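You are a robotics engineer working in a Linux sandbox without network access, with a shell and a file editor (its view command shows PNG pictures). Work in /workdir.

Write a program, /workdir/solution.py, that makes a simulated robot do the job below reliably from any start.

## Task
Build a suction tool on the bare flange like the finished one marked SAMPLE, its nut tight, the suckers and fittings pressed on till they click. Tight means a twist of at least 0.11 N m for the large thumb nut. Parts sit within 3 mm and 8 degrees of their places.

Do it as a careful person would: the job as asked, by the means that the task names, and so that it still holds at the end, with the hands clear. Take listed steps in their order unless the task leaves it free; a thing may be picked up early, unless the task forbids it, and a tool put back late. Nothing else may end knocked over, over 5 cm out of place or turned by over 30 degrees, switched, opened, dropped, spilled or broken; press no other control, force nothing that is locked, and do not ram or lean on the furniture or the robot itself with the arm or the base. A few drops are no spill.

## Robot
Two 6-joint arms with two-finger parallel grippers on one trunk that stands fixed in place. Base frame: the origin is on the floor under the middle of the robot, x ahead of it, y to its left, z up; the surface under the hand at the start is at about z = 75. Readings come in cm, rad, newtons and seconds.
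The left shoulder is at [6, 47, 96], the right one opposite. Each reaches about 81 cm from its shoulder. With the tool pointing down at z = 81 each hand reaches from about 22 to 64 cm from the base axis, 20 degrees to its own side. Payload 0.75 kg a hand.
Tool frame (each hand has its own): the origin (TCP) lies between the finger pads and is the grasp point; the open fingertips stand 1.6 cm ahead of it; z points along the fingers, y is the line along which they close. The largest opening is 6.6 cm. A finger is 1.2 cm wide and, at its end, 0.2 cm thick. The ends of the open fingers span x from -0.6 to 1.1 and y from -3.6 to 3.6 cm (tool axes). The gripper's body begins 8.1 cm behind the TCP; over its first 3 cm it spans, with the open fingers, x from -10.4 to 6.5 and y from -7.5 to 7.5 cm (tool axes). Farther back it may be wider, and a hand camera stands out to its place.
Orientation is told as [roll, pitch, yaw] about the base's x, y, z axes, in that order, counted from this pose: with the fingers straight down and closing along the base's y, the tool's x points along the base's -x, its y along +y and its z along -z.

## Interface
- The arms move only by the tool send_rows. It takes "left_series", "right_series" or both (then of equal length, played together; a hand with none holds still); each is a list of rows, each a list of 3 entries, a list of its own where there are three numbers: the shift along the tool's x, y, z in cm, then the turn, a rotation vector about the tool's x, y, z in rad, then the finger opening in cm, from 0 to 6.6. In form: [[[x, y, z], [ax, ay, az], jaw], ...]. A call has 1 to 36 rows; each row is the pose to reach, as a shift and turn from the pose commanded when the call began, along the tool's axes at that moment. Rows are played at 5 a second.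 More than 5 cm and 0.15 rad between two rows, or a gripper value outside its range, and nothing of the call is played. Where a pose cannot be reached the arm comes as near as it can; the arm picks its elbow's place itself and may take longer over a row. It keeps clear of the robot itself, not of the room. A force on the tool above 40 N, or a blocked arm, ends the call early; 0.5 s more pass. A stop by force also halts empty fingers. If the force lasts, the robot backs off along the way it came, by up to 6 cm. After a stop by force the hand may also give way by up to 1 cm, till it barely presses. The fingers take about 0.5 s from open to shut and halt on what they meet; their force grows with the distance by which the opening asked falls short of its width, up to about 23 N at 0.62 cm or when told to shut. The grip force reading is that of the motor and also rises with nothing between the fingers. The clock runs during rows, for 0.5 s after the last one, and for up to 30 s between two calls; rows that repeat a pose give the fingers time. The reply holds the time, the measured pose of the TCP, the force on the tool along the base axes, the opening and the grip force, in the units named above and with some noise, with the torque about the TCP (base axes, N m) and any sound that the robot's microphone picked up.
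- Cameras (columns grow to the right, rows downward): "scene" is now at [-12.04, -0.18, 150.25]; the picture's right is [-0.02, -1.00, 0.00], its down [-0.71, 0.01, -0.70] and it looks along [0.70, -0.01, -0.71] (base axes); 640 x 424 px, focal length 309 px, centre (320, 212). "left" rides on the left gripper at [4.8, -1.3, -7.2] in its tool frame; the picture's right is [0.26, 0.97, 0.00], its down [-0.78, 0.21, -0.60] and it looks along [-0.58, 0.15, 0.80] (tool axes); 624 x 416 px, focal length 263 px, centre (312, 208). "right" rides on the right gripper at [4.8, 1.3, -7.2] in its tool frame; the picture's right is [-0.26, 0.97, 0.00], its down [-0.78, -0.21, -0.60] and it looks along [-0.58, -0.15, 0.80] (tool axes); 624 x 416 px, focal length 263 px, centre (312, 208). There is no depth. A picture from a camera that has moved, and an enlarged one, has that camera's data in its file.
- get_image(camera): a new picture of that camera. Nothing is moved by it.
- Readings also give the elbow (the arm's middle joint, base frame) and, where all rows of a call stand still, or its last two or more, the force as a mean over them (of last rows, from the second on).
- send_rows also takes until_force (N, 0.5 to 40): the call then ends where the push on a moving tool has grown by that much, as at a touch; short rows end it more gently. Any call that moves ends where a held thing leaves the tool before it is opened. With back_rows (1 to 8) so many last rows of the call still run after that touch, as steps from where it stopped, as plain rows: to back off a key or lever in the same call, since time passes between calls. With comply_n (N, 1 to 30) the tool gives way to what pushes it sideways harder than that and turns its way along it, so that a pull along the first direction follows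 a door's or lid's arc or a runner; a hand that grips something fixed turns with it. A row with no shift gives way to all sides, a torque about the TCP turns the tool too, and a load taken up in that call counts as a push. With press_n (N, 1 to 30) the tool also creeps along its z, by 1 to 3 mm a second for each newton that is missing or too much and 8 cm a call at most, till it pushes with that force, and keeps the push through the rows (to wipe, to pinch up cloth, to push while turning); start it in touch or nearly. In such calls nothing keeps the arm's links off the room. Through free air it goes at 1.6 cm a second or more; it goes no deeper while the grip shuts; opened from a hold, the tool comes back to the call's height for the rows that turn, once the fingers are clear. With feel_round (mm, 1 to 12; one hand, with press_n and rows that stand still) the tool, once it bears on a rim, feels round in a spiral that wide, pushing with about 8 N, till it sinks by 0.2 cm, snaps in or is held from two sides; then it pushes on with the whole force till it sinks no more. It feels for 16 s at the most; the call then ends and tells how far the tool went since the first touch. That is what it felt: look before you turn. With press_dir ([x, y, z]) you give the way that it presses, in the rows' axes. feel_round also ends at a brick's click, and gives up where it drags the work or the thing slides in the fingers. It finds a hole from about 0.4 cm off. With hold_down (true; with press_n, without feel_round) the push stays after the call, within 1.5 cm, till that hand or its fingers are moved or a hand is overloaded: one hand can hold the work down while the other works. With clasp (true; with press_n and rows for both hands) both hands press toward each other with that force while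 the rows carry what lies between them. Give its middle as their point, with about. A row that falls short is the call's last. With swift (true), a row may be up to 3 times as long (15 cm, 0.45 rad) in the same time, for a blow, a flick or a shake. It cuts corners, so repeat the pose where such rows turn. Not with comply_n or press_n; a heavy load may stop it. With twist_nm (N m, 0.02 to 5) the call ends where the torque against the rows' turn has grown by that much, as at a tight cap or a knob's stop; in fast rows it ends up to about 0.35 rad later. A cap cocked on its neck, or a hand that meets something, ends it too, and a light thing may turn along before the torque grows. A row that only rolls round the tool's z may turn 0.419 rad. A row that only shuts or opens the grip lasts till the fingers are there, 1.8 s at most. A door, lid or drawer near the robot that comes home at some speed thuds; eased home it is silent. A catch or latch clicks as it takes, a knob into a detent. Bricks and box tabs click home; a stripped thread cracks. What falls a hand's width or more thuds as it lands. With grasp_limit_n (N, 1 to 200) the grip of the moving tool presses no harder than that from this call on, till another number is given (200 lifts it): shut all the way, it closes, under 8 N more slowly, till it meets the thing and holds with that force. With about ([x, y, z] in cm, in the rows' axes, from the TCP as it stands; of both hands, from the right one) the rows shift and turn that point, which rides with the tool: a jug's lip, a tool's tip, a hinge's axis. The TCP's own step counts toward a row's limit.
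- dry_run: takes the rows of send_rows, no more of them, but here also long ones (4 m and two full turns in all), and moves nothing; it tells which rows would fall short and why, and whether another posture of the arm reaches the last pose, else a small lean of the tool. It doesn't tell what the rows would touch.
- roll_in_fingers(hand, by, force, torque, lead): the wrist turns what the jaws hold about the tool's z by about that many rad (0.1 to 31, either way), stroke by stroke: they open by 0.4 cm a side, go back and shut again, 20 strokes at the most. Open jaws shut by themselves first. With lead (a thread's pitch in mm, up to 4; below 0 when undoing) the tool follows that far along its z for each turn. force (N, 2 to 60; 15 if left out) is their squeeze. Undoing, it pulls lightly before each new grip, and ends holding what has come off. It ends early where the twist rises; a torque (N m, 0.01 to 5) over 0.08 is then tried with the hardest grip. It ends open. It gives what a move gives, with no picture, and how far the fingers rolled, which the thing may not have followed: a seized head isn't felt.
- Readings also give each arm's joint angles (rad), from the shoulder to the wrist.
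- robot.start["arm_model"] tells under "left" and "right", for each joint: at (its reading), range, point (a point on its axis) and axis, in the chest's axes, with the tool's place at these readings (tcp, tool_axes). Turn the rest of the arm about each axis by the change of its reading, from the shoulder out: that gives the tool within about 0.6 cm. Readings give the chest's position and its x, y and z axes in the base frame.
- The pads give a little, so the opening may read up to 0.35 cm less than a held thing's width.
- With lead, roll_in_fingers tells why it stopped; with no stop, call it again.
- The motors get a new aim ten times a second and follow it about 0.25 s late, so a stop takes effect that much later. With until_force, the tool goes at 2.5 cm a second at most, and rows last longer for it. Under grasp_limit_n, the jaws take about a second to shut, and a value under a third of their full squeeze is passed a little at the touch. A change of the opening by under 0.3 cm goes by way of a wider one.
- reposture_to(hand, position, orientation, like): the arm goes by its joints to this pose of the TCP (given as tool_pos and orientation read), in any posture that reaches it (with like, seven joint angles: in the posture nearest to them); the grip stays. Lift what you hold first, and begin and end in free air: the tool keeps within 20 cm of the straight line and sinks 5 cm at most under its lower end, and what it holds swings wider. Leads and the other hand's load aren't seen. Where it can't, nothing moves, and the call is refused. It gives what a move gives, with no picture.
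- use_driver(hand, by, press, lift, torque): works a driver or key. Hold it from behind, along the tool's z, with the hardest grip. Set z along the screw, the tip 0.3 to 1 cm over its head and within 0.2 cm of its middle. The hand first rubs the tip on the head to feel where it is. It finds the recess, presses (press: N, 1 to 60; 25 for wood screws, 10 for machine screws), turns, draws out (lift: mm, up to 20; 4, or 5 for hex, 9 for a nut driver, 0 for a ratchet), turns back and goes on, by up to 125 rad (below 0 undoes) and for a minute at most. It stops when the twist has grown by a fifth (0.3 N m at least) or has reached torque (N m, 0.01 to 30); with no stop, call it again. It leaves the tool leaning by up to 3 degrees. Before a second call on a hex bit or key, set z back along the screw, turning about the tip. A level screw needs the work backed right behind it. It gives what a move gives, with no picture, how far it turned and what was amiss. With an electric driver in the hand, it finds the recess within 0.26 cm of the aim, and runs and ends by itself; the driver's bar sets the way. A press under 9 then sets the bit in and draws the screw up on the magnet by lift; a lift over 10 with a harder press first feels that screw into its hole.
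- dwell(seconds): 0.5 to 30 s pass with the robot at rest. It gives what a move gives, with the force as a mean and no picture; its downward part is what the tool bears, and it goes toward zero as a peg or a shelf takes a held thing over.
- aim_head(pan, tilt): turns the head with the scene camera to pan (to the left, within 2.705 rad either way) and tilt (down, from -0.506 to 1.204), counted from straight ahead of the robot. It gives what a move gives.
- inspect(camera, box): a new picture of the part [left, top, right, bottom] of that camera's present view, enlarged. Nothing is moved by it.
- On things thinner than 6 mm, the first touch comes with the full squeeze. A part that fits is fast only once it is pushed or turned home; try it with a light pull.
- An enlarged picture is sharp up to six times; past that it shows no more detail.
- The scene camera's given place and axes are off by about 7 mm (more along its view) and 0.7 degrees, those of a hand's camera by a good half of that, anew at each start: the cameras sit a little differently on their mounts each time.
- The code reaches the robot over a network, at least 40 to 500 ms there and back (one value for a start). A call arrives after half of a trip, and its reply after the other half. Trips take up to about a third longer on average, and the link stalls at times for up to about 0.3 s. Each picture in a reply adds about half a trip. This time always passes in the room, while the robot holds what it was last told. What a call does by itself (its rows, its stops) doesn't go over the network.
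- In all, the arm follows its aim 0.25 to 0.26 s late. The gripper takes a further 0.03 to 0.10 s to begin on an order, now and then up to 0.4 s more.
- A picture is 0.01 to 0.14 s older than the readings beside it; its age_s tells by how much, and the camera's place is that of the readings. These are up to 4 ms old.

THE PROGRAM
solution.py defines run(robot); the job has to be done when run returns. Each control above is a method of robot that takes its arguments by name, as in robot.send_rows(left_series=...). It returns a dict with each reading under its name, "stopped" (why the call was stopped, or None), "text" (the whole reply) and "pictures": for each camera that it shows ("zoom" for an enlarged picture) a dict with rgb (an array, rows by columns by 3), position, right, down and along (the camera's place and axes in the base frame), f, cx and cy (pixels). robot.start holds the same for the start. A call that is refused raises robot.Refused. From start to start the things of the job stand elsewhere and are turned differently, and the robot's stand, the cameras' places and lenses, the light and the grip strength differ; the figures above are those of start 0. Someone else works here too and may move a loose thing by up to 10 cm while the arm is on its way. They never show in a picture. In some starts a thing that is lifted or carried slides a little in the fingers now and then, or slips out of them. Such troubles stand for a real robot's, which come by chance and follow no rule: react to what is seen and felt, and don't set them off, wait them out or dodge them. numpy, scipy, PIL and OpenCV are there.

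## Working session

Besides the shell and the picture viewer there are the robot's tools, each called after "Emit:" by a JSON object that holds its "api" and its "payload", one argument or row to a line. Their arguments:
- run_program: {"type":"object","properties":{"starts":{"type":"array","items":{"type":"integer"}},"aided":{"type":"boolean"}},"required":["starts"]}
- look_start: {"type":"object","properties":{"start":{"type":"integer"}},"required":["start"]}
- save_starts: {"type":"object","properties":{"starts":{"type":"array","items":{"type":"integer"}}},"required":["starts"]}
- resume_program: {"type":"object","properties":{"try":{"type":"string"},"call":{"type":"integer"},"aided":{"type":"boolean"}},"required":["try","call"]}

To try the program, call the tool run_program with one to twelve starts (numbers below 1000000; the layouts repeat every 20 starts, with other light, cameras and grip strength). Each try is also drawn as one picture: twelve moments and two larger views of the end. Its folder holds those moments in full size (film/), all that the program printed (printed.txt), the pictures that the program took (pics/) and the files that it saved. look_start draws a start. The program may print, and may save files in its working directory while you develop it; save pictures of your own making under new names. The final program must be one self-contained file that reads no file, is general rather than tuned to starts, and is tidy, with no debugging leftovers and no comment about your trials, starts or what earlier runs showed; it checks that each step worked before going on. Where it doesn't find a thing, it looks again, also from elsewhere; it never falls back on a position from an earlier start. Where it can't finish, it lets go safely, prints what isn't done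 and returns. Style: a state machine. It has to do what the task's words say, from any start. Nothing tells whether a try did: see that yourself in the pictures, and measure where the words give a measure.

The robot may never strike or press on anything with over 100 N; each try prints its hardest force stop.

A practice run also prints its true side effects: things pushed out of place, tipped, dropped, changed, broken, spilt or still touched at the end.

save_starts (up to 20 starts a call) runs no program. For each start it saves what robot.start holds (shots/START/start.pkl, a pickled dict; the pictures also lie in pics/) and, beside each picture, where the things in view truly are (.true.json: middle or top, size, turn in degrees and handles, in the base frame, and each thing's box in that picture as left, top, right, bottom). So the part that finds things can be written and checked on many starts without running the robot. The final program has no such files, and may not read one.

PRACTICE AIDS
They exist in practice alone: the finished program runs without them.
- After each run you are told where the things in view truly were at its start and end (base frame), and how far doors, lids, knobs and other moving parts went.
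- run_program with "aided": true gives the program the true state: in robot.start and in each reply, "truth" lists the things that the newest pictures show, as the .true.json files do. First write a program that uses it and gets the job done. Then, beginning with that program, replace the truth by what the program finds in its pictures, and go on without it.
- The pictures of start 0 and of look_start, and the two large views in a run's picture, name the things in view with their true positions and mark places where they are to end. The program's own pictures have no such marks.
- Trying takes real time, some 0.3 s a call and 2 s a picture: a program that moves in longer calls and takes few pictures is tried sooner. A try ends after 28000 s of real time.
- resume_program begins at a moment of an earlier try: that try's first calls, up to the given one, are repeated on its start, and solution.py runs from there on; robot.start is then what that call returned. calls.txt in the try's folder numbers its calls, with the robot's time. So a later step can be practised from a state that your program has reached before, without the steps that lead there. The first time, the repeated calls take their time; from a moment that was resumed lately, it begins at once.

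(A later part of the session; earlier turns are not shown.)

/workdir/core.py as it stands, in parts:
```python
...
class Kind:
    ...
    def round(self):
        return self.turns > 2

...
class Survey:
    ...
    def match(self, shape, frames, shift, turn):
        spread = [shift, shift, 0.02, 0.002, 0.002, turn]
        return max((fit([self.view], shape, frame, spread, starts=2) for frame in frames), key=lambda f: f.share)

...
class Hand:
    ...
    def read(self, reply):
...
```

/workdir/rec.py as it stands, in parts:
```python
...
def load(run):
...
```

```bash
cd /workdir && cat src/d_survey.py
```

```text
# ---------------------------------------------------------------- finding things on the bench

NEAR, FAR, SIDE = 12.0, 76.0, 52.0  # the part of the bench that is searched and mapped
CELL = 0.2


def disc(radius):
    return cv2.getStructuringElement(cv2.MORPH_ELLIPSE, (2 * round(radius) + 1,) * 2)


def top_view(pictures, cell):
    """Pictures taken from one place, joined as if the camera looked straight down at the bench."""
    eye, size = pictures[0].eye, (round(2 * SIDE / cell), round((FAR - NEAR) / cell))
    total = np.zeros((size[1], size[0], 4), np.float32)
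    view = Picture({"rgb": total[..., :3], "f": (eye[2] - BENCH) / cell, "cx": (SIDE - eye[1]) / cell,
                    "cy": (FAR - eye[0]) / cell}, pose(eye, [[0, -1, 0], [-1, 0, 0], [0, 0, -1]]),
                   pictures[0].blockers + [(ROBOT_DECK, pose())])
    for picture in pictures:
        weight = np.outer(np.hanning(picture.size[1]), np.hanning(picture.size[0]))[..., None]
        back = picture.lens @ picture.frame[:3, :3].T @ view.frame[:3, :3] @ np.linalg.inv(view.lens)
        total += cv2.warpPerspective(np.float32(np.dstack([picture.rgb * weight, weight])), back, size,
                                     flags=cv2.INTER_LINEAR | cv2.WARP_INVERSE_MAP)
    view.rgb = np.uint8(total[..., :3] / np.maximum(total[..., 3:], 1e-9) + 0.4)
    return view


class Survey:
    """One look over the bench. Colours suggest where a thing may be, its edges decide."""

    def __init__(self, pictures):
        self.view, self.map = top_view(pictures, 0.08), top_view(pictures, CELL)
        self.known = cv2.dilate(np.uint8(self.map.rgb.max(2) == 0), disc(2))
        for shape, frame in self.view.blockers:
            self.known |= self.silhouette(shape, frame, 0.3)
        small = cv2.resize(self.view.rgb, tuple(self.map.size), interpolation=cv2.INTER_AREA)
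        tones = cv2.transform(np.log(cv2.GaussianBlur(np.float32(small), (0, 0), 0.5) + 6),
                              np.float32([[1 / 3, 1 / 3, 1 / 3], [1, -1, 0], [0, 1, -1]]))
        wood = np.median(tones[tones[..., 0] > np.percentile(tones[..., 0], 98) - 0.5], 0)
        for _ in range(2):
            like = np.float32((abs(tones - wood) < [0.7, 0.07, 0.1]).all(2))[..., None]
            near = cv2.blur(cv2.blur(np.dstack([(tones - wood) * like, like]), (41, 41)), (41, 41))
            wood = wood + near[..., :3] / (near[..., 3:] + 0.02)
        light, red, yellow = np.moveaxis(tones - wood, 2, 0)
        warm = red + yellow
        self.wooden = ((warm > -0.12) | (small[..., 0] > 250)) & (warm < 0.7) & (light > -1.6)
        self.bare, self.dim = self.wooden & (warm < 0.22) & (light > -1.1), light < -0.3
        self.colours = {
            "blue": ramp(warm, -0.5, -0.9),
            "red": ramp(red, 0.4, 0.8) * ramp(yellow, 0.5, 0.3),
            "orange": ramp(red, 0.28, 0.4) * ramp(yellow, 0.1, 0.25) * ramp(red, 1.2, 1.0),
            "brass": ramp(yellow, 0.2, 0.42) * ramp(red, 0.45, 0.35),
            "yellow": ramp(yellow, 0.55, 0.8),
            "grey": ramp(warm, -0.07, -0.16) * ramp(warm, -0.7, -0.5) * ramp(light, -1.5, -1.1),
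            "black": ramp(light, -0.9, -1.4),
            "any": np.float32(~self.bare),
        }

    def silhouette(self, shape, frame, margin=0.0):
        mask = np.zeros_like(self.known)
        for corners in shape.solids:
            pixels = np.rint(self.map.project(apply(frame, corners)).clip(-9999, 9999))
            cv2.fillConvexPoly(mask, cv2.convexHull(np.int32(pixels)), 1)
        return cv2.dilate(mask, disc(margin / CELL))

    def note(self, shape, frame):
        """Takes a known thing out of the further search."""
        self.known |= self.silhouette(shape, frame, 0.4)
        self.view.blockers.append((shape, frame))

    def patches(self, colour, face, count, least, skip=()):
        """The places and yaws where a face of this colour and size stands out from its surroundings."""
        shade = self.colours[colour] * (1 - self.known)
        reach = int((np.hypot(*face[:2]) + 1.5) / CELL)
        x, y = np.mgrid[reach:-reach - 1:-1, reach:-reach - 1:-1] * CELL
        yaws = [0.0] if face[0] == face[1] else np.arange(24) * np.pi / 24
        scores = []
        for yaw in yaws:
            out = np.maximum(abs(x * np.cos(yaw) + y * np.sin(yaw)) - face[0],
                             abs(y * np.cos(yaw) - x * np.sin(yaw)) - face[1])
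            inside, ring = out < 0.01, (out > 0.5) & (out < 1.2)
            apart = ramp(cv2.filter2D(np.float32(self.bare), -1, np.float32(ring / ring.sum())), 0.15, 0.7)
            scores.append(apart * cv2.filter2D(shade, -1, np.float32(inside / inside.sum() - ring / ring.sum())))
        best = np.max(scores, 0)
        for place in skip:
            cv2.circle(best, np.int32(self.map.project(place)), int(1.5 / CELL), 0, -1)
        for _ in range(count):
            _, score, _, pixel = cv2.minMaxLoc(best)
            if score < least:
                return
            yield self.map.at_height(pixel, BENCH + face[2]), yaws[np.argmax([s[pixel[::-1]] for s in scores])]
            cv2.circle(best, pixel, int(1.6 * face[0] / CELL), 0, -1)

    def match(self, shape, frames, shift, turn):
        spread = [shift, shift, 0.02, 0.002, 0.002, turn]
        return max((fit([self.view], shape, frame, spread, starts=2) for frame in frames), key=lambda f: f.share)

    def find_sample(self):
        for label, yaw in self.patches("yellow", (5.5, 1.2, SAMPLE_LABEL[2]), 2, 0.25):
            frame = on_bench(label, yaw - np.pi) @ pose(SAMPLE_LABEL * [-1, -1, 0])
            found = self.match(SAMPLE, [frame], 0.6, 0.08)
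            if found.share > 0.3 and found.matched > 150:
                self.note(SAMPLE, found.frame)
                return found.frame
        return None

    def find_flange(self, kind, shape, last):
        """The flange, which with the parts on it has this shape, and may have stayed at its last pose."""
        def guesses():
            if last is not None:
                yield [levelled(last)]
            for ways in (4, 20):
                for place, yaw in self.patches("grey" if ways == 4 else "any", kind.face, 4, 0.15):
                    yield [on_bench(place, yaw + way * 2 * np.pi / ways) for way in range(ways)]

        for frames in guesses():
            found = self.match(shape, frames, 0.8, 0.12)
            found = self.match(shape, [found.frame, found.frame @ pose(axes=rot(np.pi * UP))], 0.1, 0.02)
            if found.share > 0.4:
                self.note(shape, found.frame)
                return Thing(kind, shape, found.frame)
        return None

    def find_parts(self, kind, wanted, skip):
        """Up to so many loose parts of a kind, standing or lying, away from the places to skip."""
        finds = []
        for colour, height in zip(kind.colours.split(), (kind.face[2], kind.middle[2])):
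            for place, yaw in self.patches(colour, kind.face, wanted + 3, 0.2, skip):
                if sum(score > 0.55 for score, _ in finds) < wanted:
                    score, thing = self.part_at(kind, place, yaw, height)
                    others = [other.middle for _, other in finds] + skip
                    if score > 0.4 and all(norm(thing.middle - other) > 1.2 for other in others):
                        finds.append((score, thing))
        things = [thing for _, thing in sorted(finds, key=lambda find: -find[0])[:wanted]]
        for thing in things:
            self.note(kind.shape, thing.frame)
        return things

    def part_at(self, kind, place, yaw, height):
        """How likely, and in which pose, a part shows the point at this height of its axis at this place."""
        options = []
        for frames, turn in kind.ways_to_rest(place, yaw):
            marks = [apply(frame, height * UP) for frame in frames]
            frames = [shifted(frame, self.map.at_height(self.map.project(place), mark[2]) - mark)
                      for frame, mark in zip(frames, marks)]
            found = self.match(kind.shape, frames, 0.3, turn)
            fallen = tilt(found.frame) > 0.5
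            options.append((self.likeness(kind, found) - 0.05 * fallen, Thing(kind, kind.shape, found.frame, fallen)))
            if options[-1][0] > 0.65:
                break
        return max(options, key=lambda option: option[0])

    def likeness(self, kind, found):
        """The share of matching edges, less where the colour is missing or no bare bench lies around."""
        inside = self.silhouette(kind.shape, found.frame)
        ring = cv2.dilate(inside, disc(6)) > (cv2.dilate(inside, disc(2)) | self.known)
        if not inside.any() or not ring.any():
            return 0.0
        shade = (sum(self.colours[colour] for colour in kind.colours.split()) * (1 - self.known))[inside > 0].mean()
        return found.share * ramp(self.bare[ring].mean(), 0.1, 0.35) * ramp(shade, 0.02, 0.1)

    def clutter(self):
        """How high unknown things may stand on each cell of the map; cells off the bench count as taken."""
        def filled(mask, gap):
            closed = cv2.morphologyEx(np.uint8(mask) & (1 - self.known), cv2.MORPH_CLOSE, disc(gap))
            return cv2.morphologyEx(closed & (1 - self.known), cv2.MORPH_OPEN, disc(3))

        outlines = cv2.findContours(filled(self.bare, 0), cv2.RETR_EXTERNAL, cv2.CHAIN_APPROX_SIMPLE)[0]
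        bench = cv2.fillConvexPoly(0 * self.known, cv2.convexHull(max(outlines, key=cv2.contourArea)), 1)
        sharp = cv2.resize(cv2.dilate(self.view.gradient[1], disc(1)), tuple(self.map.size)) > 0.13
        tops, sides = filled(~self.wooden, 1) & bench, filled(~self.bare | self.dim | sharp, 9) & bench
        cells = self.map.at_height(np.stack(np.meshgrid(*map(np.arange, self.map.size)), -1), BENCH)
        column, heights = sides.copy(), 1.2 * np.float32(filled(~self.bare, 3) & bench)
        heights[(heights == 0) & (cv2.erode(bench, disc(1.6 / CELL)) == 0)] = 0.2
        for height in range(2, 14):
            pixels = np.float32(self.map.project(cells + height * UP))
            column &= cv2.remap(sides, pixels, None, cv2.INTER_NEAREST)
            heights[column & cv2.remap(tops, pixels, None, cv2.INTER_NEAREST) > 0] = height
        heights[cells[..., 0] < ROBOT_DECK.corners[:, 0].max()] = 11
        return heights
```

```bash
cd /workdir && cat src/b_shapes.py; cat rec.py scen.py resume.py lg.sh tr.py ed.py
```

```text
# ---------------------------------------------------------------- shapes

class Shape:
    """Sample points on the edges of a body, and the convex solids that it is made of."""

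    def __init__(self):
        self.points, self.tangents, self.cones, self.solids = [], [], [], []

    def line(self, start, end, spacing=0.25):
        start, end = np.array(start, float), np.array(end, float)
        count = max(2, round(norm(end - start) / spacing))
        self.points.append(start + (np.arange(count)[:, None] + 0.5) / count * (end - start))
        self.tangents.append(np.tile(unit(end - start), (count, 1)))
        return self

    def outline(self, corners, z, spacing=0.25):
        corners = lifted(corners, z)
        for start, end in zip(corners, np.roll(corners, -1, 0)):
            self.line(start, end, spacing)
        return self

    def circle(self, radius, z, at=(0, 0)):
        ring = polygon(1.0, round(10 + 35 * radius))
        self.points.append(lifted(radius * ring + at, z))
        self.tangents.append(lifted(ring[:, ::-1] * [-1, 1], 0))
        return self

    def solid(self, lower, z_lower, upper, z_upper):
        self.solids.append(np.vstack([lifted(lower, z_lower), lifted(upper, z_upper)]))
        return self

    def prism(self, corners, bottom, top, spacing=0.25):
        self.outline(corners, top, spacing).outline(corners, bottom, 2 * spacing)
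        for corner in corners:
            self.line([*corner, bottom], [*corner, top], spacing)
        return self.solid(corners, bottom, corners, top)

    def lathe(self, profile, rims, at=(0, 0)):
        """A turned body with a profile of (radius, z); rims lists the corners that show as edges."""
        for index in rims:
            self.circle(*profile[index], at)
        for (r0, z0), (r1, z1) in zip(profile, profile[1:]):
            if z1 > z0:
                self.cones.append((np.array(at, float), r0, z0, r1, z1))
                self.solid(polygon(r0, 20, at), z0, polygon(r1, 20, at), z1)
        return self

    def add(self, other, frame):
        """Takes in another shape that stands upright at this frame."""
        self.points += [apply(frame, points) for points in other.points]
        self.tangents += [tangents @ frame[:3, :3].T for tangents in other.tangents]
        self.solids += [apply(frame, corners) for corners in other.solids]
        self.cones += [(apply(frame, [*at, 0])[:2], r0, z0 + frame[2, 3], r1, z1 + frame[2, 3])
                       for at, r0, z0, r1, z1 in other.cones]
        return self

    def edges(self, eye):
        """Edge points and their tangents, with the turned bodies' outlines as seen from eye."""
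        sides = Shape()
        for at, r0, z0, r1, z1 in self.cones:
            toward = eye[:2] - at
            cosine = (r0 + (r1 - r0) * (eye[2] - z0) / (z1 - z0)) / max(norm(toward), 1e-6)
            if abs(cosine) < 0.95:
                for sign in (1, -1):
                    out = level(bearing(toward) + sign * np.arccos(cosine))[:2]
                    sides.line([*(at + r0 * out), z0], [*(at + r1 * out), z1], 0.15)
        return np.vstack(self.points + sides.points), np.vstack(self.tangents + sides.tangents)

    @cached_property
    def faces(self):
        return [np.unique(ConvexHull(corners).equations.round(6), axis=0) for corners in self.solids]

    @cached_property
    def corners(self):
        return np.vstack(self.solids)

    def hides(self, eye, points, margin=-0.005):
        """Which of the points lie behind the body, grown by margin."""
        hidden = np.zeros(len(points), bool)
        for faces in self.faces:
            rate = (points - eye) @ faces[:, :3].T
            rate[abs(rate) < 1e-9] = 1e-9
            crossing = (margin - faces[:, :3] @ eye - faces[:, 3]) / rate
            enters = np.where(rate < 0, crossing, 0).max(1)
            hidden |= enters < np.where(rate > 0, crossing, 1).min(1).clip(max=1)
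        return hidden


PLATE = rectangle(5.2, 4.6)
PLATE_TOP, POST_TOP, STUD_TOP = 1.5, 5.86, 7.66
AIR_IN, VENT = (-3.6, -3.0), (3.6, -3.0)
PIN_SPAN = 5.6


def flange_shape():
    shape = Shape().outline(PLATE, PLATE_TOP - 0.01).outline(PLATE, 0.55, 0.8)
    shape.solid(PLATE, 0, PLATE, PLATE_TOP - 0.01).outline(PLATE, 0.01, 0.8)
    for corner in PLATE:
        shape.line([*corner, 0], [*corner, PLATE_TOP])
    post, crown = rectangle(0.8, 0.55), rectangle(0.65, 0.4)
    shape.prism(post, PLATE_TOP, 5.7).outline(crown, POST_TOP).solid(post, 5.7, crown, POST_TOP)
    shape.lathe([(0.395, POST_TOP), (0.395, 7.42), (0.3, STUD_TOP)], [2])
    shape.circle(0.543, PLATE_TOP, AIR_IN).circle(0.386, PLATE_TOP, VENT)
    for screw in ((-4.0, 3.4), (4.0, 3.4)):
        shape.circle(0.387, 1.53, screw).circle(0.2, 1.55, screw)
    return shape


def cross_arm_shape(hole, shoulder):
    shape = Shape().prism(rectangle(6.8, 1.3), 0.01, 0.99).outline(rectangle(*hole), 1.0, 0.15)
    for at in ((-PIN_SPAN, 0), (PIN_SPAN, 0)):
        shape.prism(polygon(0.64, 6, at), 1.0, shoulder)
        shape.lathe([(0.3, shoulder), (0.3, shoulder + 0.68), (0.2, shoulder + 0.8)], [0, 1, 2], at)
    return shape


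FINGERTIP = np.array([0.36, 0.0, 1.53])  # the middle between the fingers' ends, in the tool frame


@lru_cache(maxsize=64)
def finger_shape(opening):
    """Both fingers in the tool frame."""
    shape = Shape()
    for sign in (1, -1):
        def placed(points, sign=sign):
            return (np.array(points) + [0, opening / 2, 0]) * [1, sign, 1]

        def slab(x_back, x_front, y_inner, y_outer, z):
            return [[x, y, z] for x in (x_back, x_front) for y in (y_inner, y_outer)]

        shape.line(*placed([[0.852, 0.427, 1.317], [1.67, 1.933, -2.5]]), 0.15)
        shape.line(*placed([[0.83, 0.01, 1.52], [-0.151, 0.01, 1.526]]), 0.07)
        shape.line(*placed([[-0.151, 0.01, 1.526], [-2.153, 0.568, -4.0]]), 0.2)
        waist = slab(-2.15, 1.9, 0.57, 2.75, -4.0)
        shape.solids.append(placed(slab(-0.15, 0.88, 0.0, 0.15, 1.53) + waist))
        shape.solids.append(placed(waist + slab(-2.5, 2.5, 0.7, 2.9, -5.2) + slab(-2.5, 2.5, 0.7, 2.9, -6.0)
                                   + slab(-2.5, 1.6, 0.9, 2.9, -8.1)))
    return shape


def gripper_points(opening):
    """Points on the outside of the whole gripper, in the tool frame."""
    def box(xs, ys, zs, spacing):
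        axes = [np.linspace(low, high, int(np.ceil((high - low) / spacing)) + 1) for low, high in (xs, ys)]
        return np.stack(np.meshgrid(*axes, zs), -1).reshape(-1, 3)

    sections = np.array([[0, -0.15, 0.88, 0, 0.2], [5.5, -2.2, 2.6, 0.6, 2.7], [6.8, -2.6, 3.2, 0.7, 2.9]])
    finger = []
    for back in (0, 0.7, 1.4, 2.1, 3.0, 4.2, 5.5, 6.8):
        x0, x1, y0, y1 = (np.interp(back, sections[:, 0], column) for column in sections.T[1:])
        finger.append(box((x0, x1), (opening / 2 + y0, opening / 2 + y1), [1.53 - back], 1.1 + 0.1 * back))
    finger = np.vstack(finger)
    rail, camera = box((-2.4, 2.4), (-7.5, 7.5), [-8.1], 1.7), box((3.0, 6.5), (-2.7, 2.7), [-6.9], 1.8)
    bracket = box((-11.5, -3.0), (-2.4, 2.4), [-10.6], 1.7)
    return np.vstack([finger, finger * [1, -1, 1], rail, camera, bracket])


def tool_axes(heading, lean=0.0):
    """The tool with its camera looking toward heading, and its fingers leaning that way."""
    return rot(heading * UP) @ rot([0, -lean, 0]) @ np.diag([-1.0, 1.0, -1.0])


def tool_at(point, axes, offset=FINGERTIP):
    """The tool pose that brings a point of the tool to a point of the room."""
    return pose(point - axes @ offset, axes)


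ROBOT_DECK = Shape().solid(rectangle(17.8, 60), 78, rectangle(17.8, 60), 82.5)


# ---------------------------------------------------------------- the parts and the plan

@dataclass(eq=False)
class Kind:
    name: str
    shape: Shape
    colours: str
    face: tuple         # half length, half width and height of the face that shows them
    width: float        # across the fingers
    grip: float         # the height of the point that the fingers hold
    depth: float        # how far behind the fingertips that point lies
    turns: int          # in how many ways round its axis it looks the same
    rests: tuple = ()   # the rotations from upright in which it lies still
    weight: float = 0.0

    @property
    def round(self):
        return self.turns > 2

    @property
    def middle(self):
        return UP * self.shape.corners[:, 2].max() / 2

    def resting(self, position, yaw=0.0, rest=(0, 0, 0)):
        """The pose in which it rests on the bench with its middle over this position."""
        frame = on_bench(position, yaw) @ pose(axes=rot(rest)) @ pose(-self.middle)
        return shifted(frame, (BENCH - apply(frame, self.shape.corners)[:, 2].min()) * UP)

    def ways_to_rest(self, position, yaw):
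        """For standing and for each way of lying, poses all round and how far a true one may be turned from them."""
        for rest in ((0, 0, 0), *self.rests):
            lying = abs(np.sin(norm(rest))) > 0.1
            ways = 1 if not lying else 8 if self.round else 2
            frames = [self.resting(position, yaw + way * 2 * np.pi / ways, rest) for way in range(ways)]
            yield frames, 0.06 if not self.round else 0.25 if lying else 1e-4

    @cached_property
    def symmetries(self):
        return np.array([pose(axes=rot(UP * index * 2 * np.pi / self.turns)) for index in range(self.turns)])

    @cached_property
    def grasps(self):
        """The tool poses that hold it, in its own frame."""
        headings = np.arange(24) * np.pi / 12 if self.turns == 1 else [0]
        leans = np.pi / 24 * (np.arange(6) if self.turns == 1 else np.arange(-24, 24) if self.round else np.arange(-3, 5))
        alongs, grasps = (0, 2, -2, 4, -4) if self.turns == 2 else [0], []
        for lean in leans:
            height, depth = (self.grip, self.depth) if abs(lean) < 1.6 else (0.75 * self.grip, 0.35)
            pad = FINGERTIP - depth * np.array([0.08, 0, 1])
            grasps += [tool_at(np.array([along, 0, height]), tool_axes(heading, lean), pad)
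                       for heading in headings for along in alongs]
        return np.array(grasps)


ON_EDGE, ON_SIDE, ON_HEAD = (np.pi / 2, 0, 0), (0, np.pi / 2, 0), (0, np.pi, 0)
FLANGE = Kind("flange", flange_shape(), "grey", (5.2, 4.6, 1.5), 0.8, 6.85, 0.5, 1, weight=4.3)
HOSE_FITTING = Kind(
    "hose fitting",
    Shape().lathe([(0.485, 0), (0.485, 0.78), (0.9, 0.78), (0.9, 2.0), (0.716, 2.0), (0.716, 2.46)], [0, 2, 3, 5])
    .circle(0.378, 2.48), "orange black", (0.6, 0.6, 2.4), 1.8, 1.7, 0.38, 24, (ON_SIDE, ON_HEAD))
SILENCER = Kind(
    "silencer",
    Shape().lathe([(0.339, 0), (0.339, 0.77), (0.72, 0.77), (0.685, 1.2), (0.685, 2.39), (0.484, 2.6)], [0, 4, 5]),
    "brass", (0.7, 0.7, 1.7), 1.4, 1.75, 0.4, 24, (ON_SIDE,))
COLLAR = Kind(
    "red collar", Shape().lathe([(1.5, 0.02), (1.5, 2.38)], [0, 1]).circle(1.088, 2.4).circle(1.088, 0),
    "red", (1.4, 1.4, 1.3), 3.0, 1.2, 0.4, 24, (ON_SIDE,))
BLACK_ARM = Kind(
    "black cross arm", cross_arm_shape((0.82, 0.57), 2.4),
    "black", (6.8, 1.3, 0.6), 2.6, 0.55, 0.3, 2, ((2.03, 0, 0), ON_EDGE))
WHITE_ARM = Kind(
    "white cross arm", cross_arm_shape((0.57, 0.82), 1.4),
    "grey", (6.8, 1.3, 0.9), 2.6, 0.55, 0.3, 2, ((2.31, 0, 0), ON_EDGE))
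NUT = Kind(
    "thumb nut",
    Shape().lathe([(0.72, 0.01), (0.72, 0.4), (1.19, 0.4), (1.19, 1.38)], [0, 3]).circle(0.45, 1.4).circle(0.45, 0),
    "grey", (1.1, 1.1, 1.3), 2.45, 0.9, 0.55, 24, (ON_HEAD, ON_SIDE))
SUCKER = Kind(
    "sucker", Shape().lathe([(0.85, 0), (0.85, 0.9), (1.2, 1.2), (0.85, 1.5), (1.35, 2.1)], [0, 2, 4]),
    "blue", (1.2, 1.2, 1.5), 2.45, 1.5, 0.9, 24, ((0, 1.29, 0), ON_HEAD))
FLANGE_WITH_NUT = replace(FLANGE, width=NUT.width, weight=5.5)


@dataclass(eq=False)
class Step:
    name: str
    kind: Kind
    seat: np.ndarray        # in the flange's frame
    gates: tuple            # the heights over the seat at which the part has to find a hole or a pin
    clicks: bool = False
    carrier: "Step" = None  # the part that bears the seat, where the flange itself doesn't

    def is_seated(self, frame):
        """Whether a part with this pose in the flange's frame sits at the seat."""
        miss = inv(self.seat) @ frame
        square = tilt(miss) < 0.1 and (self.kind.round or abs(np.sin(spin(miss))) < 0.1)
        return square and norm(miss[:2, 3]) < 0.4 and miss[2, 3] < 0.28


BLACK_ON = Step("black cross arm on the post", BLACK_ARM, pose([0, 0, 3.9]), (3.76, 1.96))
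WHITE_ON = Step("white cross arm on the post", WHITE_ARM, pose([0, 0, 4.9], rot(UP * np.pi / 2)), (2.76, 0.96))
NUT_ON = Step("thumb nut on the stud", NUT, pose([0, 0, 6.8]), (0.86,))
STEPS = [
    Step("hose fitting in AIR IN", HOSE_FITTING, pose([*AIR_IN, 0.72]), (0.78,), True),
    Step("silencer in VENT", SILENCER, pose([*VENT, 0.72]), (0.78,), True),
    Step("red collar on the post", COLLAR, pose([0, 0, 1.5]), (4.36,)),
    BLACK_ON,
    WHITE_ON,
    NUT_ON,
    Step("first sucker on the black arm", SUCKER, pose([PIN_SPAN, 0, 6.3]), (0.8,), True, BLACK_ON),
    Step("second sucker on the black arm", SUCKER, pose([-PIN_SPAN, 0, 6.3]), (0.8,), True, BLACK_ON),
    Step("first sucker on the white arm", SUCKER, pose([0, PIN_SPAN, 6.3]), (0.8,), True, WHITE_ON),
    Step("second sucker on the white arm", SUCKER, pose([0, -PIN_SPAN, 6.3]), (0.8,), True, WHITE_ON),
]
NUT_HOME = pose([0, 0, 5.95])
PITCH = 0.125


def assembly(steps, tight=True):
    """The flange with the parts of these steps on it."""
    shape = Shape().add(FLANGE.shape, pose())
    for step in steps:
        shape.add(step.kind.shape, NUT_HOME if tight and step is NUT_ON else step.seat)
    return shape


SAMPLE = Shape().prism(rectangle(6.6, 6.0), 0, 3.4).add(assembly(STEPS), pose(3.4 * UP))
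SAMPLE_LABEL = np.array([0, -6.0, 1.7])


@dataclass(eq=False)
class Thing:
    kind: Kind
    shape: Shape
    frame: np.ndarray
    doubtful: bool = False  # whether it needs a closer look before it is picked

    @property
    def position(self):
        return self.frame[:3, 3]

    @property
    def middle(self):
        return apply(self.frame, self.kind.middle)

    @property
    def corners(self):
        return apply(self.frame, self.shape.corners)


"""dev only: records every call of a try, for offline study"""
import pickle,glob,os,time,numpy as np,cv2
class Rec:
    def __init__(s,robot):
        s._r=robot; s.start=robot.start; s.Refused=robot.Refused
        s.f=open('log.pkl','wb'); s._put('start',{},robot.start)
    def _put(s,name,kw,r):
        r=dict(r); r['pictures']={c:{k:v for k,v in p.items() if k!='rgb'} for c,p in r.get('pictures',{}).items()}
        pickle.dump((name,kw,r),s.f); s.f.flush()
    def note(s,**kw):
        pickle.dump(('note',kw,{'pictures':{}}),s.f); s.f.flush()
    def __getattr__(s,name):
        def f(**kw):
            try: r=getattr(s._r,name)(**kw)
            except s.Refused as e:
                s._put(name,kw,{'refused':str(e)}); raise
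            s._put(name,kw,r); return r
        return f
class Pic(dict):
    def __missing__(s,k):
        if k=='rgb': return np.ascontiguousarray(cv2.imread(s['file'])[...,::-1])
        raise KeyError(k)
def folder(run):
    return glob.glob(f'/workdir/runs/{int(run):03d}_*')[0] if str(run).isdigit() else run
def load(run):
    d=folder(run); out=[]
    with open(d+'/log.pkl','rb') as f:
        while True:
            try: out.append(pickle.load(f))
            except EOFError: break
    files=sorted(glob.glob(d+'/pics/*.png'),key=lambda x:int(os.path.basename(x).split('_')[0]))
    by={}
    for x in files: by.setdefault(os.path.basename(x)[:-4].split('_')[1],[]).append(x)
    for c in by:
        users=[r for n,kw,r in out if c in r['pictures']]
        fs=by[c][len(by[c])-len(users):]
        for r,x in zip(users,fs): r['pictures'][c]=Pic(r['pictures'][c],file=x)
    return out
"""dev only: drops the parts on purpose, then runs the job"""
from dev import *
def go(robot,n):
    rng=np.random.default_rng(n); j=Job(robot); j.survey()
    if j.bench.missing: j.search()
    j.calibrate(); j.calibrate()
    for t in sorted(j.bench.loose,key=lambda t:t.position[1]):
        try:
            p=Planner(j.bench,j.hands,t); spots=list(j.bench.free_spots(t,j.bench.flange.frame,3))
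            j.transfer=min([p.to_frame(f) for f in spots if f[0,3]>29]+[p.to_frame(t.frame)],key=lambda x:x.cost)
            if j.transfer.cost>5: continue
            j.pick(); h=j.hand; j.travel(h,j.goal(rng.uniform(3,7)))
            f=h.frame; tip=apply(f,FINGERTIP); axis=level(h.toward(tip)) if t.kind.round else j.held_frame[:3,0]
            gs=[tool_at(tip,rot(axis*a)@f[:3,:3]) for a in rng.uniform(.2,.5)*rng.permutation([1,-1])]
            g=min(gs,key=lambda g:float(h.strain(g))>1e3)
            if h.strain(g)<1e3: h.move(g)
            h.set_jaw(t.kind.width+1.5,t.kind.width+1.5,6); j.holding=False; h.look(); h.set_jaw(6); log('DROP',N[0],tr(t.kind.name,tip))
            t.frame=j.transfer.end
        except Setback as e: log('DROPFAIL',e); j.recover()
    j.run()

def topple(robot,n):
    rng=np.random.default_rng(n); j=Job(robot); seen=set(); plan=Job.plan
    def myplan(j):
        st=plan(j); b=j.bench
        if st is not State.PICK or not j.transfer.step or len(b.done) in seen: return st
        seen.add(len(b.done)); t=j.transfer.thing; k=t.kind; keep=j.transfer
        if k is SUCKER and rng.random()<.4 or k is NUT and rng.random()<.5: return st
        p=Planner(b,j.hands,t); rel=b.relief(t)
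        for _ in range(300):
            at=t.position+rng.uniform(3,10)*level(rng.uniform(0,6.3))
            f=k.resting(at,rng.uniform(0,6.3),(ON_SIDE if k is NUT else k.rests[0]) if k.round else (0,0,0)); pts=apply(f,np.vstack(k.shape.points))
            if rel.overlap(pts)[4]<0 and b.clutter.overlap(pts)[4]<0 and pts[:,0].min()>28:
                j.transfer=p.to_frame(f); h=j.transfer.hand
                if j.transfer.cost<12 and (k.round or abs(f[:3,0]@level(h.toward(at)))<.2 and norm((at-h.shoulder)[:2])>50): break
        else:
            j.transfer=keep; return st
        log('PRINT',N[0],'TOPPLE',k.name); j.pick(); h=j.hand
        if k.round:
            j.transfer=j.plan_for_held(); j.put_down()
            if ON_HEAD in k.rests and rng.random()<(.7 if k is NUT else .3):
                j.transfer=Planner(b,j.hands,t).to_frame(k.resting(at,0,ON_HEAD))
                if j.transfer.cost<25: j.pick(); j.transfer=j.plan_for_held(); j.put_down()
        else:
            j.travel(h,j.goal(9)); f=h.frame; tip=apply(f,FINGERTIP); ax=j.held_frame[:3,0]; ax=ax*np.sign(ax@level(h.toward(tip)-np.pi/2))
            j.travel(h,tool_at(tip-3*UP,rot(ax*1.4)@f[:3,:3])); h.set_jaw(4,5,6.6,6.6); j.holding=False
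            h.move(shifted(h.frame,-3*h.frame[:3,2]+UP)); h.rise(6)
        j.setbacks=1; return State.SURVEY
    Job.plan=myplan; j.run()
from dev import *
import dev
def go(robot,now):
    j=resumed(robot,now,'012_start0','348_tighten')
    for h in j.hands:
        h.__dict__.pop('lead',None); h.load=0.
    h=j.hand=j.hands[0]; r=robot.dwell(seconds=.5)
    for k in j.hands: k.read(r); k.restart_command()
    h.jaw=4.45; fl=j.bench.flange; fl.frame=on_bench([34.56,4.46],np.radians(-106.3))
    def steps(by,n,tag):
        out=[]
        for k in range(n):
            h.play([h.command@pose(axes=rot(by*UP))]); t=[h.twist]
            h.play([h.command]); t.append(h.twist)
            out.append('%.3f:%.2f'%(h.rolled,np.mean(t)))
        h.look(); h.play([h.command]); log(tag,'Fz',h.push,h.opening,*out,tr('thumb nut'),tr('flange'))
    def regrip(x,z,roll=0):
        if h.jaw==0: h.let_go(4.45)
        h.roll_to(roll)
        j.sight(fl,.25)
        goal=tool_at(apply(fl.frame,z*UP),tool_axes(h.toward(fl.position)-roll),np.array([x,0,1.53]))
        h.move(goal,stride=.4); h.line_up(apply(goal,FINGERTIP),goal,.1); h.grip(NUT)
    def profile(tag,pics):
        out=[]
        for k in range(28):
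            h.play([h.command@pose(axes=rot(a*UP)) for a in(.1,.17,.19,.2)]); t=h.twist; x=''
            if pics and k>12:
                h.look(); h.play([h.command]); t=(t+h.twist)/2
                n,f=[next(t['yaw'] for t in TRUTH if w in t['name']) for w in('nut','flange')]; x='(%d,%d)'%((n-f+180)%360-180,f)
            out.append('%.1f:%.2f%s'%(h.rolled,t,x))
        log(tag,h.push,*out)
    profile('free',0); regrip(.2,6.6,-2.8); h.relax(4); profile('grip',1)
    regrip(.36,6.55,-2.8); h.relax(4); steps(.06,10,'again')
#!/bin/bash
# lg.sh run from to : dev log between two calls
awk -v a=$2 -v b=$3 '{if($1=="==")n=$4; else if($2+0>0&&$2==int($2))n=$2; if(n>=a&&n<=b)print}' /workdir/runs/$1/dev.txt | grep -v "lined\|stock" | sed 's/TRUE//g;s/  */ /g' | cut -c1-${4:-200}
import rec,sys,numpy as np
d,a,b,side=sys.argv[1:5]; L=rec.load('runs/'+d)
for i in range(int(a),int(b)+1):
    n,k,r=L[i]
    print(i,n[:4],len(k.get(side+'_series',[])),*[r.get(side+'_'+x,'') for x in('tool_pos','force','gripper_width')],r.get('heard',''),[(t['centre'],t['tilt'],t['yaw']) for t in r.get('truth',[]) if any(w in t['name'] for w in sys.argv[5:])])
def sub(name,*pairs):
    import glob
    p=glob.glob(f'/workdir/src/{name}_*.py')[0]; s=open(p).read()
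    for a,b in zip(pairs[::2],pairs[1::2]):
        if isinstance(a,tuple):
            i=s.index(a[0]); j=s.index(a[1],i+len(a[0])); s=s[:i]+b+s[j:]
        else:
            assert a in s,a; s=s.replace(a,b)
    open(p,'w').write(s)
```

```bash
cd /workdir && cat > sm.py <<'E'
import sys,glob,re
for d in sorted(sum([glob.glob(f'/workdir/runs/{a}*') for a in sys.argv[1:]],[])):
    out=[]; w=0; L=open(d+'/dev.txt').read().split('\n'); ns=0; tw=""; oor=0
    for l in L:
        m=re.match(r'== (SEAT|PUT_DOWN|TIP_BACK) call (\d+).* (left|right) (\w+).* cost (\S+) lean (\d+)',l)
        if m: out.append(' %s:%s%s%s(%.0f/%s)'%(m[2],m[3][0].upper(),m[4][:3],dict(S='',P='>',T='^')[m[1][0]],abs(float(m[5])),m[6]))
        if 'wiggle' in l: out.append('w')
        if 'stroke' in l: ns+=1
        if ' nip ' in l: tw+=' '+l.split()[2]
        if l.startswith('PRINT') and 'is built' not in l: out.append('\n   '+l[6:110]+'\n   ')
        if '!!' in l and 'out of reach' in l:
            oor+=1
            if oor<3: out.append(' [OOR %s]'%l.split()[1])
        elif '!!' in l and "{'heard': 'snap'}" not in l: out.append('\n   '+l.strip()[:120]+'\n   ')
        if l.startswith('Traceback'): out.append(' CRASH')
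        if l.startswith('END'): out.append((' nut %d/%s '%(ns,tw) if ns else ' ')+' '.join(l.split()[:7])+(' OOR %d'%oor if oor else ''))
    print(d.split('/')[-1],''.join(out).replace('\n   \n','\n'))
E
cat > t24.py <<'E'
import rec,sys,numpy as np
d,a,b,side=sys.argv[1:5]; L=rec.load('runs/'+d)
if len(sys.argv)>5: print(L[0][2]['arm_model'][side])
for i in range(int(a),int(b)+1):
    n,k,r=L[i]
    if side+'_series' in k:
        t=r['text']; j=t.find('out of reach')
        print(i,len(k.get(side+'_series',[])),*[np.round(r.get(side+'_'+x,''),2) for x in('tool_pos','orientation','joint angles','elbow')],t[j:j+200].split('\n')[0] if j>=0 else '')
E
python3 t24.py 020_start910000 112 132 right m; ./lg.sh 020_start910000 100 130 170
```

```text
{'at': [1.04842, 0.21345, 0.0, 1.27741, 0.0007, 1.6722, 1.04249], 'range': [[-3.05433, 3.05433], [-1.81514, 1.22173], [0.0, 0.0], [0.03491, 3.10669], [-3.05433, 3.05433], [-1.8326, 2.19911], [-3.05433, 3.05433]], 'point': [[6.0, -47.0, -4.81], [6.0, -47.0, 0.0], [6.0, -47.0, 0.0], [12.07, -36.45, 28.06], [22.02, -19.17, 29.66], [26.99, -10.53, 30.46], [26.87, -10.72, 19.98]], 'axis': [[0.0, 0.0, 1.0], [-0.8667, 0.4989, 0.0], [0.0, 0.0, 0.0], [-0.8667, 0.4989, 0.0], [0.4973, 0.8639, 0.0799], [-0.8667, 0.4988, 0.0008], [-0.0113, -0.0181, -0.9998]], 'slides': [False, False, False, False, False, False, False], 'tcp': [26.77, -10.89, 10.49], 'tool_axes': [[-0.9999, -0.0052, 0.0106], [-0.0053, 0.9998, -0.0181], [-0.0105, -0.0181, -0.9998]]}
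114 8 [34.53  5.48 79.94] [ 0.04  0.78 -2.8 ] [ 1.27  0.85  0.    1.34 -1.03  0.76 -1.48] [ 13.79 -21.79 111.4 ] 
117 2 [34.55  5.47 79.89] [ 0.04  0.78 -2.82] [ 1.27  0.85  0.    1.34 -1.03  0.76 -1.47] [ 13.8  -21.7  111.39] 
118 2 [34.67  5.52 79.78] [ 0.04  0.79 -2.8 ] [ 1.27  0.85  0.    1.34 -1.05  0.76 -1.46] [ 13.79 -21.71 111.31] 
119 6 [34.62  5.49 78.86] [ 0.05  0.79 -2.8 ] [ 1.27  0.87  0.    1.34 -1.06  0.75 -1.44] [ 13.9  -21.41 110.81] 
122 6 [34.64  5.57 78.37] [ 0.04  0.79 -2.8 ] [ 1.27  0.88  0.    1.33 -1.07  0.75 -1.44] [ 13.9  -21.21 110.39] 
123 2 [34.64  5.57 78.37] [ 0.05  0.79 -2.8 ] [ 1.27  0.88  0.    1.33 -1.06  0.75 -1.44] [ 13.9  -21.21 110.39] 
124 4 [34.7   5.56 78.4 ] [ 0.05  0.79 -2.8 ] [ 1.27  0.88  0.    1.33 -1.07  0.75 -1.44] [ 13.89 -21.22 110.51] 
125 5 [34.75  5.51 81.33] [ 0.06  0.79 -2.79] [ 1.27  0.82  0.    1.34 -1.02  0.78 -1.51] [ 13.72 -22.1  111.99] 
126 18 [39.75 -2.95 85.89] [ 0.22  0.98 -1.99] [ 0.92  0.49  0.    1.95 -3.05  0.29 -0.22] [ 17.6  -31.52 119.7 ] out of reach, approached as far as the arm can: row 10 (row 10: joint 4 at its end (1 is at the shoulder); short by 1.9 cm and 0.14 rad)
128 6 [39.55 -3.39 87.25] [ 0.2   0.94 -1.99] [ 0.92  0.44  0.    1.95 -3.06  0.2  -0.21] [ 17.   -32.59 120.6 ] 
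129 24 [38.24 -8.56 88.69] [ 0.43  0.73 -1.69] [ 0.88  0.28  0.    2.06 -2.58  0.04 -0.98] [ 14.92 -36.18 123.22] out of reach, approached as far as the arm can: row 5 (row 5: the arm can't take that pose from this posture; short by 1.9 cm and 0.122 rad)
PRINT 101 examined PLAN [ 41.94 -27.43] t90 [0.65 0.63 0.63] hos [40.9, -27.6] z74.8 tilt90 yaw78.0
== PICK call 101 t 169.5 real 204 right hose fitting cost 7.7 lean 45 head 140 [ 40.74 -27.19 75.86] -> [36.81 5.79 75.72] hose fitting in AIR IN
 sight 103 hose f 0.77/140 [ 40.68 -27.16 75.81] [ 56.18 -11.26 -11.38] hos [40.9, -27.6] z74.8 tilt90 yaw78.0
 sight 105 hose f 0.74/130 [ 40.63 -27.16 75.81] [ 56.17 -11.31 -11.39] hos [40.9, -27.6] z74.8 tilt90 yaw78.0
 held 0.75/110 [ 0.3 -0.03 1.36] [40.3 -0.1] w1.66 Fz -5.1
== SEAT call 110 t 187.5 real 224 right hose fitting cost 3.7 lean 45 head 133 [ 40.81 -27.09 77.43] -> [36.81 5.79 75.72] hose fitting in AIR IN
 seat 113 held 0.87/110 [ 0.31 -0.03 1.35] [40.1 0. ] w1.66 | fl 0.81/160 err [-0.06 -0.11 7.79] [ 0.4 0.3 -0.1] Fz 2.2 hos [36.0, 5.6] z83.6 tilt0 yaw114.0 fla [36.8, 0.
 seat 116 held 0.86/109 [ 0.32 -0.02 1.33] [40.1 -0.1] w1.66 | fl 0.87/261 err [0.12 0.03 1.6 ] [-0. 0.1 0.3] Fz 2.4 hos [35.9, 5.5] z77.4 tilt1 yaw114.0 fla [36.8, 0.9] 
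 seat 121 held 0.82/109 [ 0.31 -0.02 1.35] [40.2 -0.2] w1.66 | fl 0.88/262 err [-0.01 0.03 0.52] [0.4 0. 0.3] Fz 2.6 hos [36.0, 5.5] z76.3 tilt0 yaw114.0 fla [36.8, 0.9] 
== PRESS call 121 t 199.7 real 246 
 !! 122 {'heard': 'snap'}
 release 122 [ 0.05 -0.07 -0.02] [0.4 0.1 0.5] Fz 8.4
PRINT 125 TOPPLE silencer
== PICK call 125 t 206.2 real 254 right silencer cost 11.7 lean 45 head -134 [45.89 -8.96 75. ] -> [ 40.41 -16.6 75.72] 
 !! 126 {'right hand out of reach, approached as far as the arm can': 'row 10 (row 10: joint 4 at its end (1 is at the shoulder); short by 1.9 cm and 0.14 rad)'}
PRINT 127 PLAN: the silencer is not where it was seen 0.00/0 0.00/0
== RECOVER call 127 t 209.2 real 257 
== SURVEY call 128 t 211.1 real 259 
 !! 129 {'right hand out of reach, approached as far as the arm can': "row 5 (row 5: the arm can't take that pose from this posture; short by 1.9 cm and 0.122 rad)"}
```

```bash
cd /workdir && ls runs | wc -l; ls runs | tr '\n' ' '; echo; for f in runs/01[3-9]*/dev.txt runs/02*/dev.txt; do grep -H -B3 "!!.*left the tool" $f | grep -v lined | sed 's/runs.//;s/.dev.txt//;s/TRUE//g;s/  */ /g' | grep "==\|!!" | cut -c1-170; done; df -h . | tail -1
```

```text
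62
002_start1 003_start0 004_start17 004_start7 005_start0 005_start10 006_start1 006_start11 006_start6 006_start7 007_start6 007_start7 008_start11 008_start6 009_start6 010_start6 011_start20 011_start21 011_start22 011_start23 011_start24 011_start25 011_start26 011_start27 011_start28 011_start29 012_start0 012_start12 012_start6 013_start0 014_start0 015_start0 016_start0 017_start0 017_start6 017_start7 018_start1 018_start2 018_start3 018_start4 018_start5 018_start8 019_start10 019_start11 019_start12 019_start13 019_start14 019_start15 019_start9 019_start900000 019_start900002 019_start900007 020_start1 020_start10 020_start16 020_start17 020_start7 020_start910000 020_start910003 020_start910005 020_start910018 020_start910019 
018_start1-== SEAT call 213 t 389.1 real 436 left white cross arm cost 11.5 lean 0 head -15 [41.22 17.11 76.58] -> [34.72 1.02 79.9 ] white cross arm on the post
018_start1: !! 214 {'stopped': 'stopped in row 8 (left hand): the held thing left the tool; the commanded pose is now the measured one'}
020_start1-== PUT_DOWN call 141 t 267.1 real 334 left black cross arm cost 0.3 lean 14 head -43 [44.82 15.06 76.45] -> [40.44 16.16 75. ] 
020_start1: !! 142 {'stopped': 'stopped in row 7 (left hand): the held thing left the tool; the commanded pose is now the measured one'}
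020_start910003-== RECOVER call 670 t 1230.2 real 1682 
020_start910003: !! 671 {'stopped': 'stopped in row 1 (right hand): the held thing left the tool; the commanded pose is now the measured one'}
020_start910003-== RECOVER call 671 t 1231.9 real 1684 
020_start910003: !! 672 {'stopped': 'stopped in row 1 (right hand): the held thing left the tool; the commanded pose is now the measured one'}
020_start910003- !! 720 {'right hand out of reach, approached as far as the arm can': 'row 2 (row 2: joint 4 at its end (1 is at the shoulder); short by 0.7 cm and 0.07 r
020_start910003- !! 721 {'right hand out of reach, approached as far as the arm can': 'row 3 (row 3: joint 4 at its end (1 is at the shoulder); short by 0.3 cm and 0.052 
020_start910003: !! 723 {'stopped': 'stopped in row 6 (right hand): the held thing left the tool; the commanded pose is now the measured one'}
020_start910003- !! 773 {'right hand out of reach, approached as far as the arm can': 'row 2 (row 2: joint 4 at its end (1 is at the shoulder); short by 0.7 cm and 0.052 
020_start910003- !! 774 {'right hand out of reach, approached as far as the arm can': 'row 3 (row 3: joint 4 at its end (1 is at the shoulder); short by 0.3 cm and 0.052 
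020_start910003: !! 776 {'stopped': 'stopped in row 6 (right hand): the held thing left the tool; the commanded pose is now the measured one'}
/dev/vda        252G  4.6G   77G   6% /
```

```bash
cd /workdir && python3 sm.py 020_start910005 020_start910003 | head -90
```

```text
020_start910003  45:Lthu>(0/7) 63:Rfla>(0/7)
   71 TOPPLE hose fitting
    80:Rhos>(4/45)
   100 examined PLAN [ 28.53 -13.49] t0 [0.79 0.55 0.48] TRUE whi [29.6, -13.6] z75.0 tilt0 yaw3.0
   104 examined PLAN [ 34.52 -18.14] t90 [0.67 0.66 0.66] TRUE hos [35.6, -18.3] z74.6 tilt90 yaw68.0
    113:Rhos(4/45)www
   !! 140 {'heard': 'pop'}
   141 TOPPLE silencer
    150:Rsil>(3/45)
   170 examined PLAN [ 28.52 -13.46] t0 [0.79 0.53 0.42] TRUE whi [29.6, -13.6] z75.0 tilt0 yaw3.0
   174 examined PLAN [ 39.62 -34.41] t90 [0.58 0.57 0.57] TRUE sil [40.5, -34.5] z74.7 tilt95 yaw177.0
    183:Rsil(5/45) [OOR 184]
   186 SEAT: the flange is not where it was seen 0.00/0 0.00/0
    196:Rsil(5/45)wwww [OOR 228] 235:Rred(1/2) 265:Lbla(1/1)w 305:Rwhi(11/2) 339:Lthu(0/6)w 492:Lsuc(0/3)ww
   512 MUTED
   526 grip higher
   536 pull test True
    548:Lsuc(0/6) 581:Lsuc(0/2)
   601 TOPPLE sucker
    613:Rsuc>(6/29)
   636 examined PLAN [ 33.88 -32.29] t74 [0.88 0.87 0.86] TRUE suc [34.8, -32.3] z74.1 tilt75 yaw79.0
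   644 PICK: the fingers have missed the sucker 
   662 examined PLAN [ 34.   -32.27] t74 [0.86 0.85 0.84] TRUE suc [34.9, -32.3] z74.1 tilt75 yaw79.0
   670 PICK: the fingers have missed the sucker 
   !! 671 {'stopped': 'stopped in row 1 (right hand): the held thing left the tool; the commanded pose is now the measured 
   671 RECOVER: stopped in row 1 (right hand): the held thing left the tool; the commanded pose is now the 
   !! 672 {'stopped': 'stopped in row 1 (right hand): the held thing left the tool; the commanded pose is now the measured 
   672 RECOVER: stopped in row 1 (right hand): the held thing left the tool; the commanded pose is now the 
   690 examined PLAN [ 34.14 -32.15] t74 [0.85 0.84 0.84] TRUE suc [35.1, -32.2] z74.1 tilt75 yaw78.0
   698 PICK: the fingers have missed the sucker 
   715 examined PLAN [ 34.17 -32.15] t74 [0.85 0.85 0.84] TRUE suc [35.1, -32.2] z74.1 tilt75 yaw78.0
   !! 723 {'stopped': 'stopped in row 6 (right hand): the held thing left the tool; the commanded pose is now the measured 
   723 PICK: stopped in row 6 (right hand): the held thing left the tool; the commanded pose is now the mea
   741 examined PLAN [ 34.23 -32.14] t74 [0.85 0.84 0.84] TRUE suc [35.1, -32.2] z74.1 tilt75 yaw79.0
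   750 PICK: the fingers have missed the sucker 
   768 examined PLAN [ 34.26 -32.16] t74 [0.84 0.83 0.82] TRUE suc [35.2, -32.2] z74.1 tilt75 yaw78.0
   !! 776 {'stopped': 'stopped in row 6 (right hand): the held thing left the tool; the commanded pose is now the measured 
   776 PICK: stopped in row 6 (right hand): the held thing left the tool; the commanded pose is now the mea
   788 Not done: second sucker on the black arm 
    nut 7/ 0.25 END call 788 t 1465.1 real 1928 OOR 39
020_start910005  45:Lfla>(0/14)
   53 TOPPLE hose fitting
    63:Rhos>(4/45)
   83 examined PLAN [ 34.19 -13.27] t90 [0.64 0.63 0.63] TRUE hos [35.4, -13.2] z74.6 tilt90 yaw58.0
    92:Rhos(4/45) 116:Lsil(1/0)
   132 TOPPLE red collar
    142:Rred>(3/45)
   162 examined PLAN [ 35.73 -19.12] t90 [0.79 0.78 0.78] TRUE red [36.9, -19.1] z74.9 tilt90 yaw-159.0
    171:Rred(4/45) 198:Lbla(2/1) 236:Rwhi(4/1) 274:Rthu(0/6)
   437 TIGHTEN: the nut cannot be made out on the stud 0.39/66
    513:Rsuc(0/15) 535:Rsuc(0/8)
   553 MUTED
   572 pull test True
   575 TOPPLE sucker
    585:Lsuc>(3/36)
   605 examined PLAN [31.89  7.52] t74 [0.86 0.85 0.85] TRUE suc [33.4, 7.4] z74.1 tilt75 yaw-79.0
    614:Lsuc>(0/9)
   625 examined PLAN [37.39  9.14] t74 [0.87 0.87 0.25] TRUE suc [38.9, 9.0] z74.1 tilt75 yaw-36.0
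    634:Lsuc(3/42)
   659 examined PLAN [26.5  21.42] t0 [0.86 0.31 0.27] TRUE suc [27.9, 21.3] z75.0 tilt0 yaw-105.0
   659 TOPPLE sucker
    670:Lsuc>(5/37)
   690 examined PLAN [30.3 25.9] t74 [0.86 0.85 0.84] TRUE suc [31.7, 25.8] z74.1 tilt75 yaw139.0
    700:Lsuc(1/31) [OOR 701] [OOR 704]
   743 pull test True
   751 INSPECT: the first sucker on the white arm is not to be seen 0.16/72
   766 examined SURVEY [68.35 28.03] t0 [0.03 0.02 0.02] TRUE suc [36.9, 2.3] z81.4 tilt3 yaw151.0
   792 SEARCH: the sucker is nowhere to be seen 
   820 SEARCH: the sucker is nowhere to be seen 
   848 SEARCH: the sucker is nowhere to be seen 
   876 SEARCH: the sucker is nowhere to be seen 
   904 SEARCH: the sucker is nowhere to be seen 
   932 SEARCH: the sucker is nowhere to be seen 
   960 SEARCH: the sucker is nowhere to be seen 
   971 Not done: first sucker on the white arm 
    nut 7/ 0.26 END call 971 t 1671.2 real 2191 OOR 42
```

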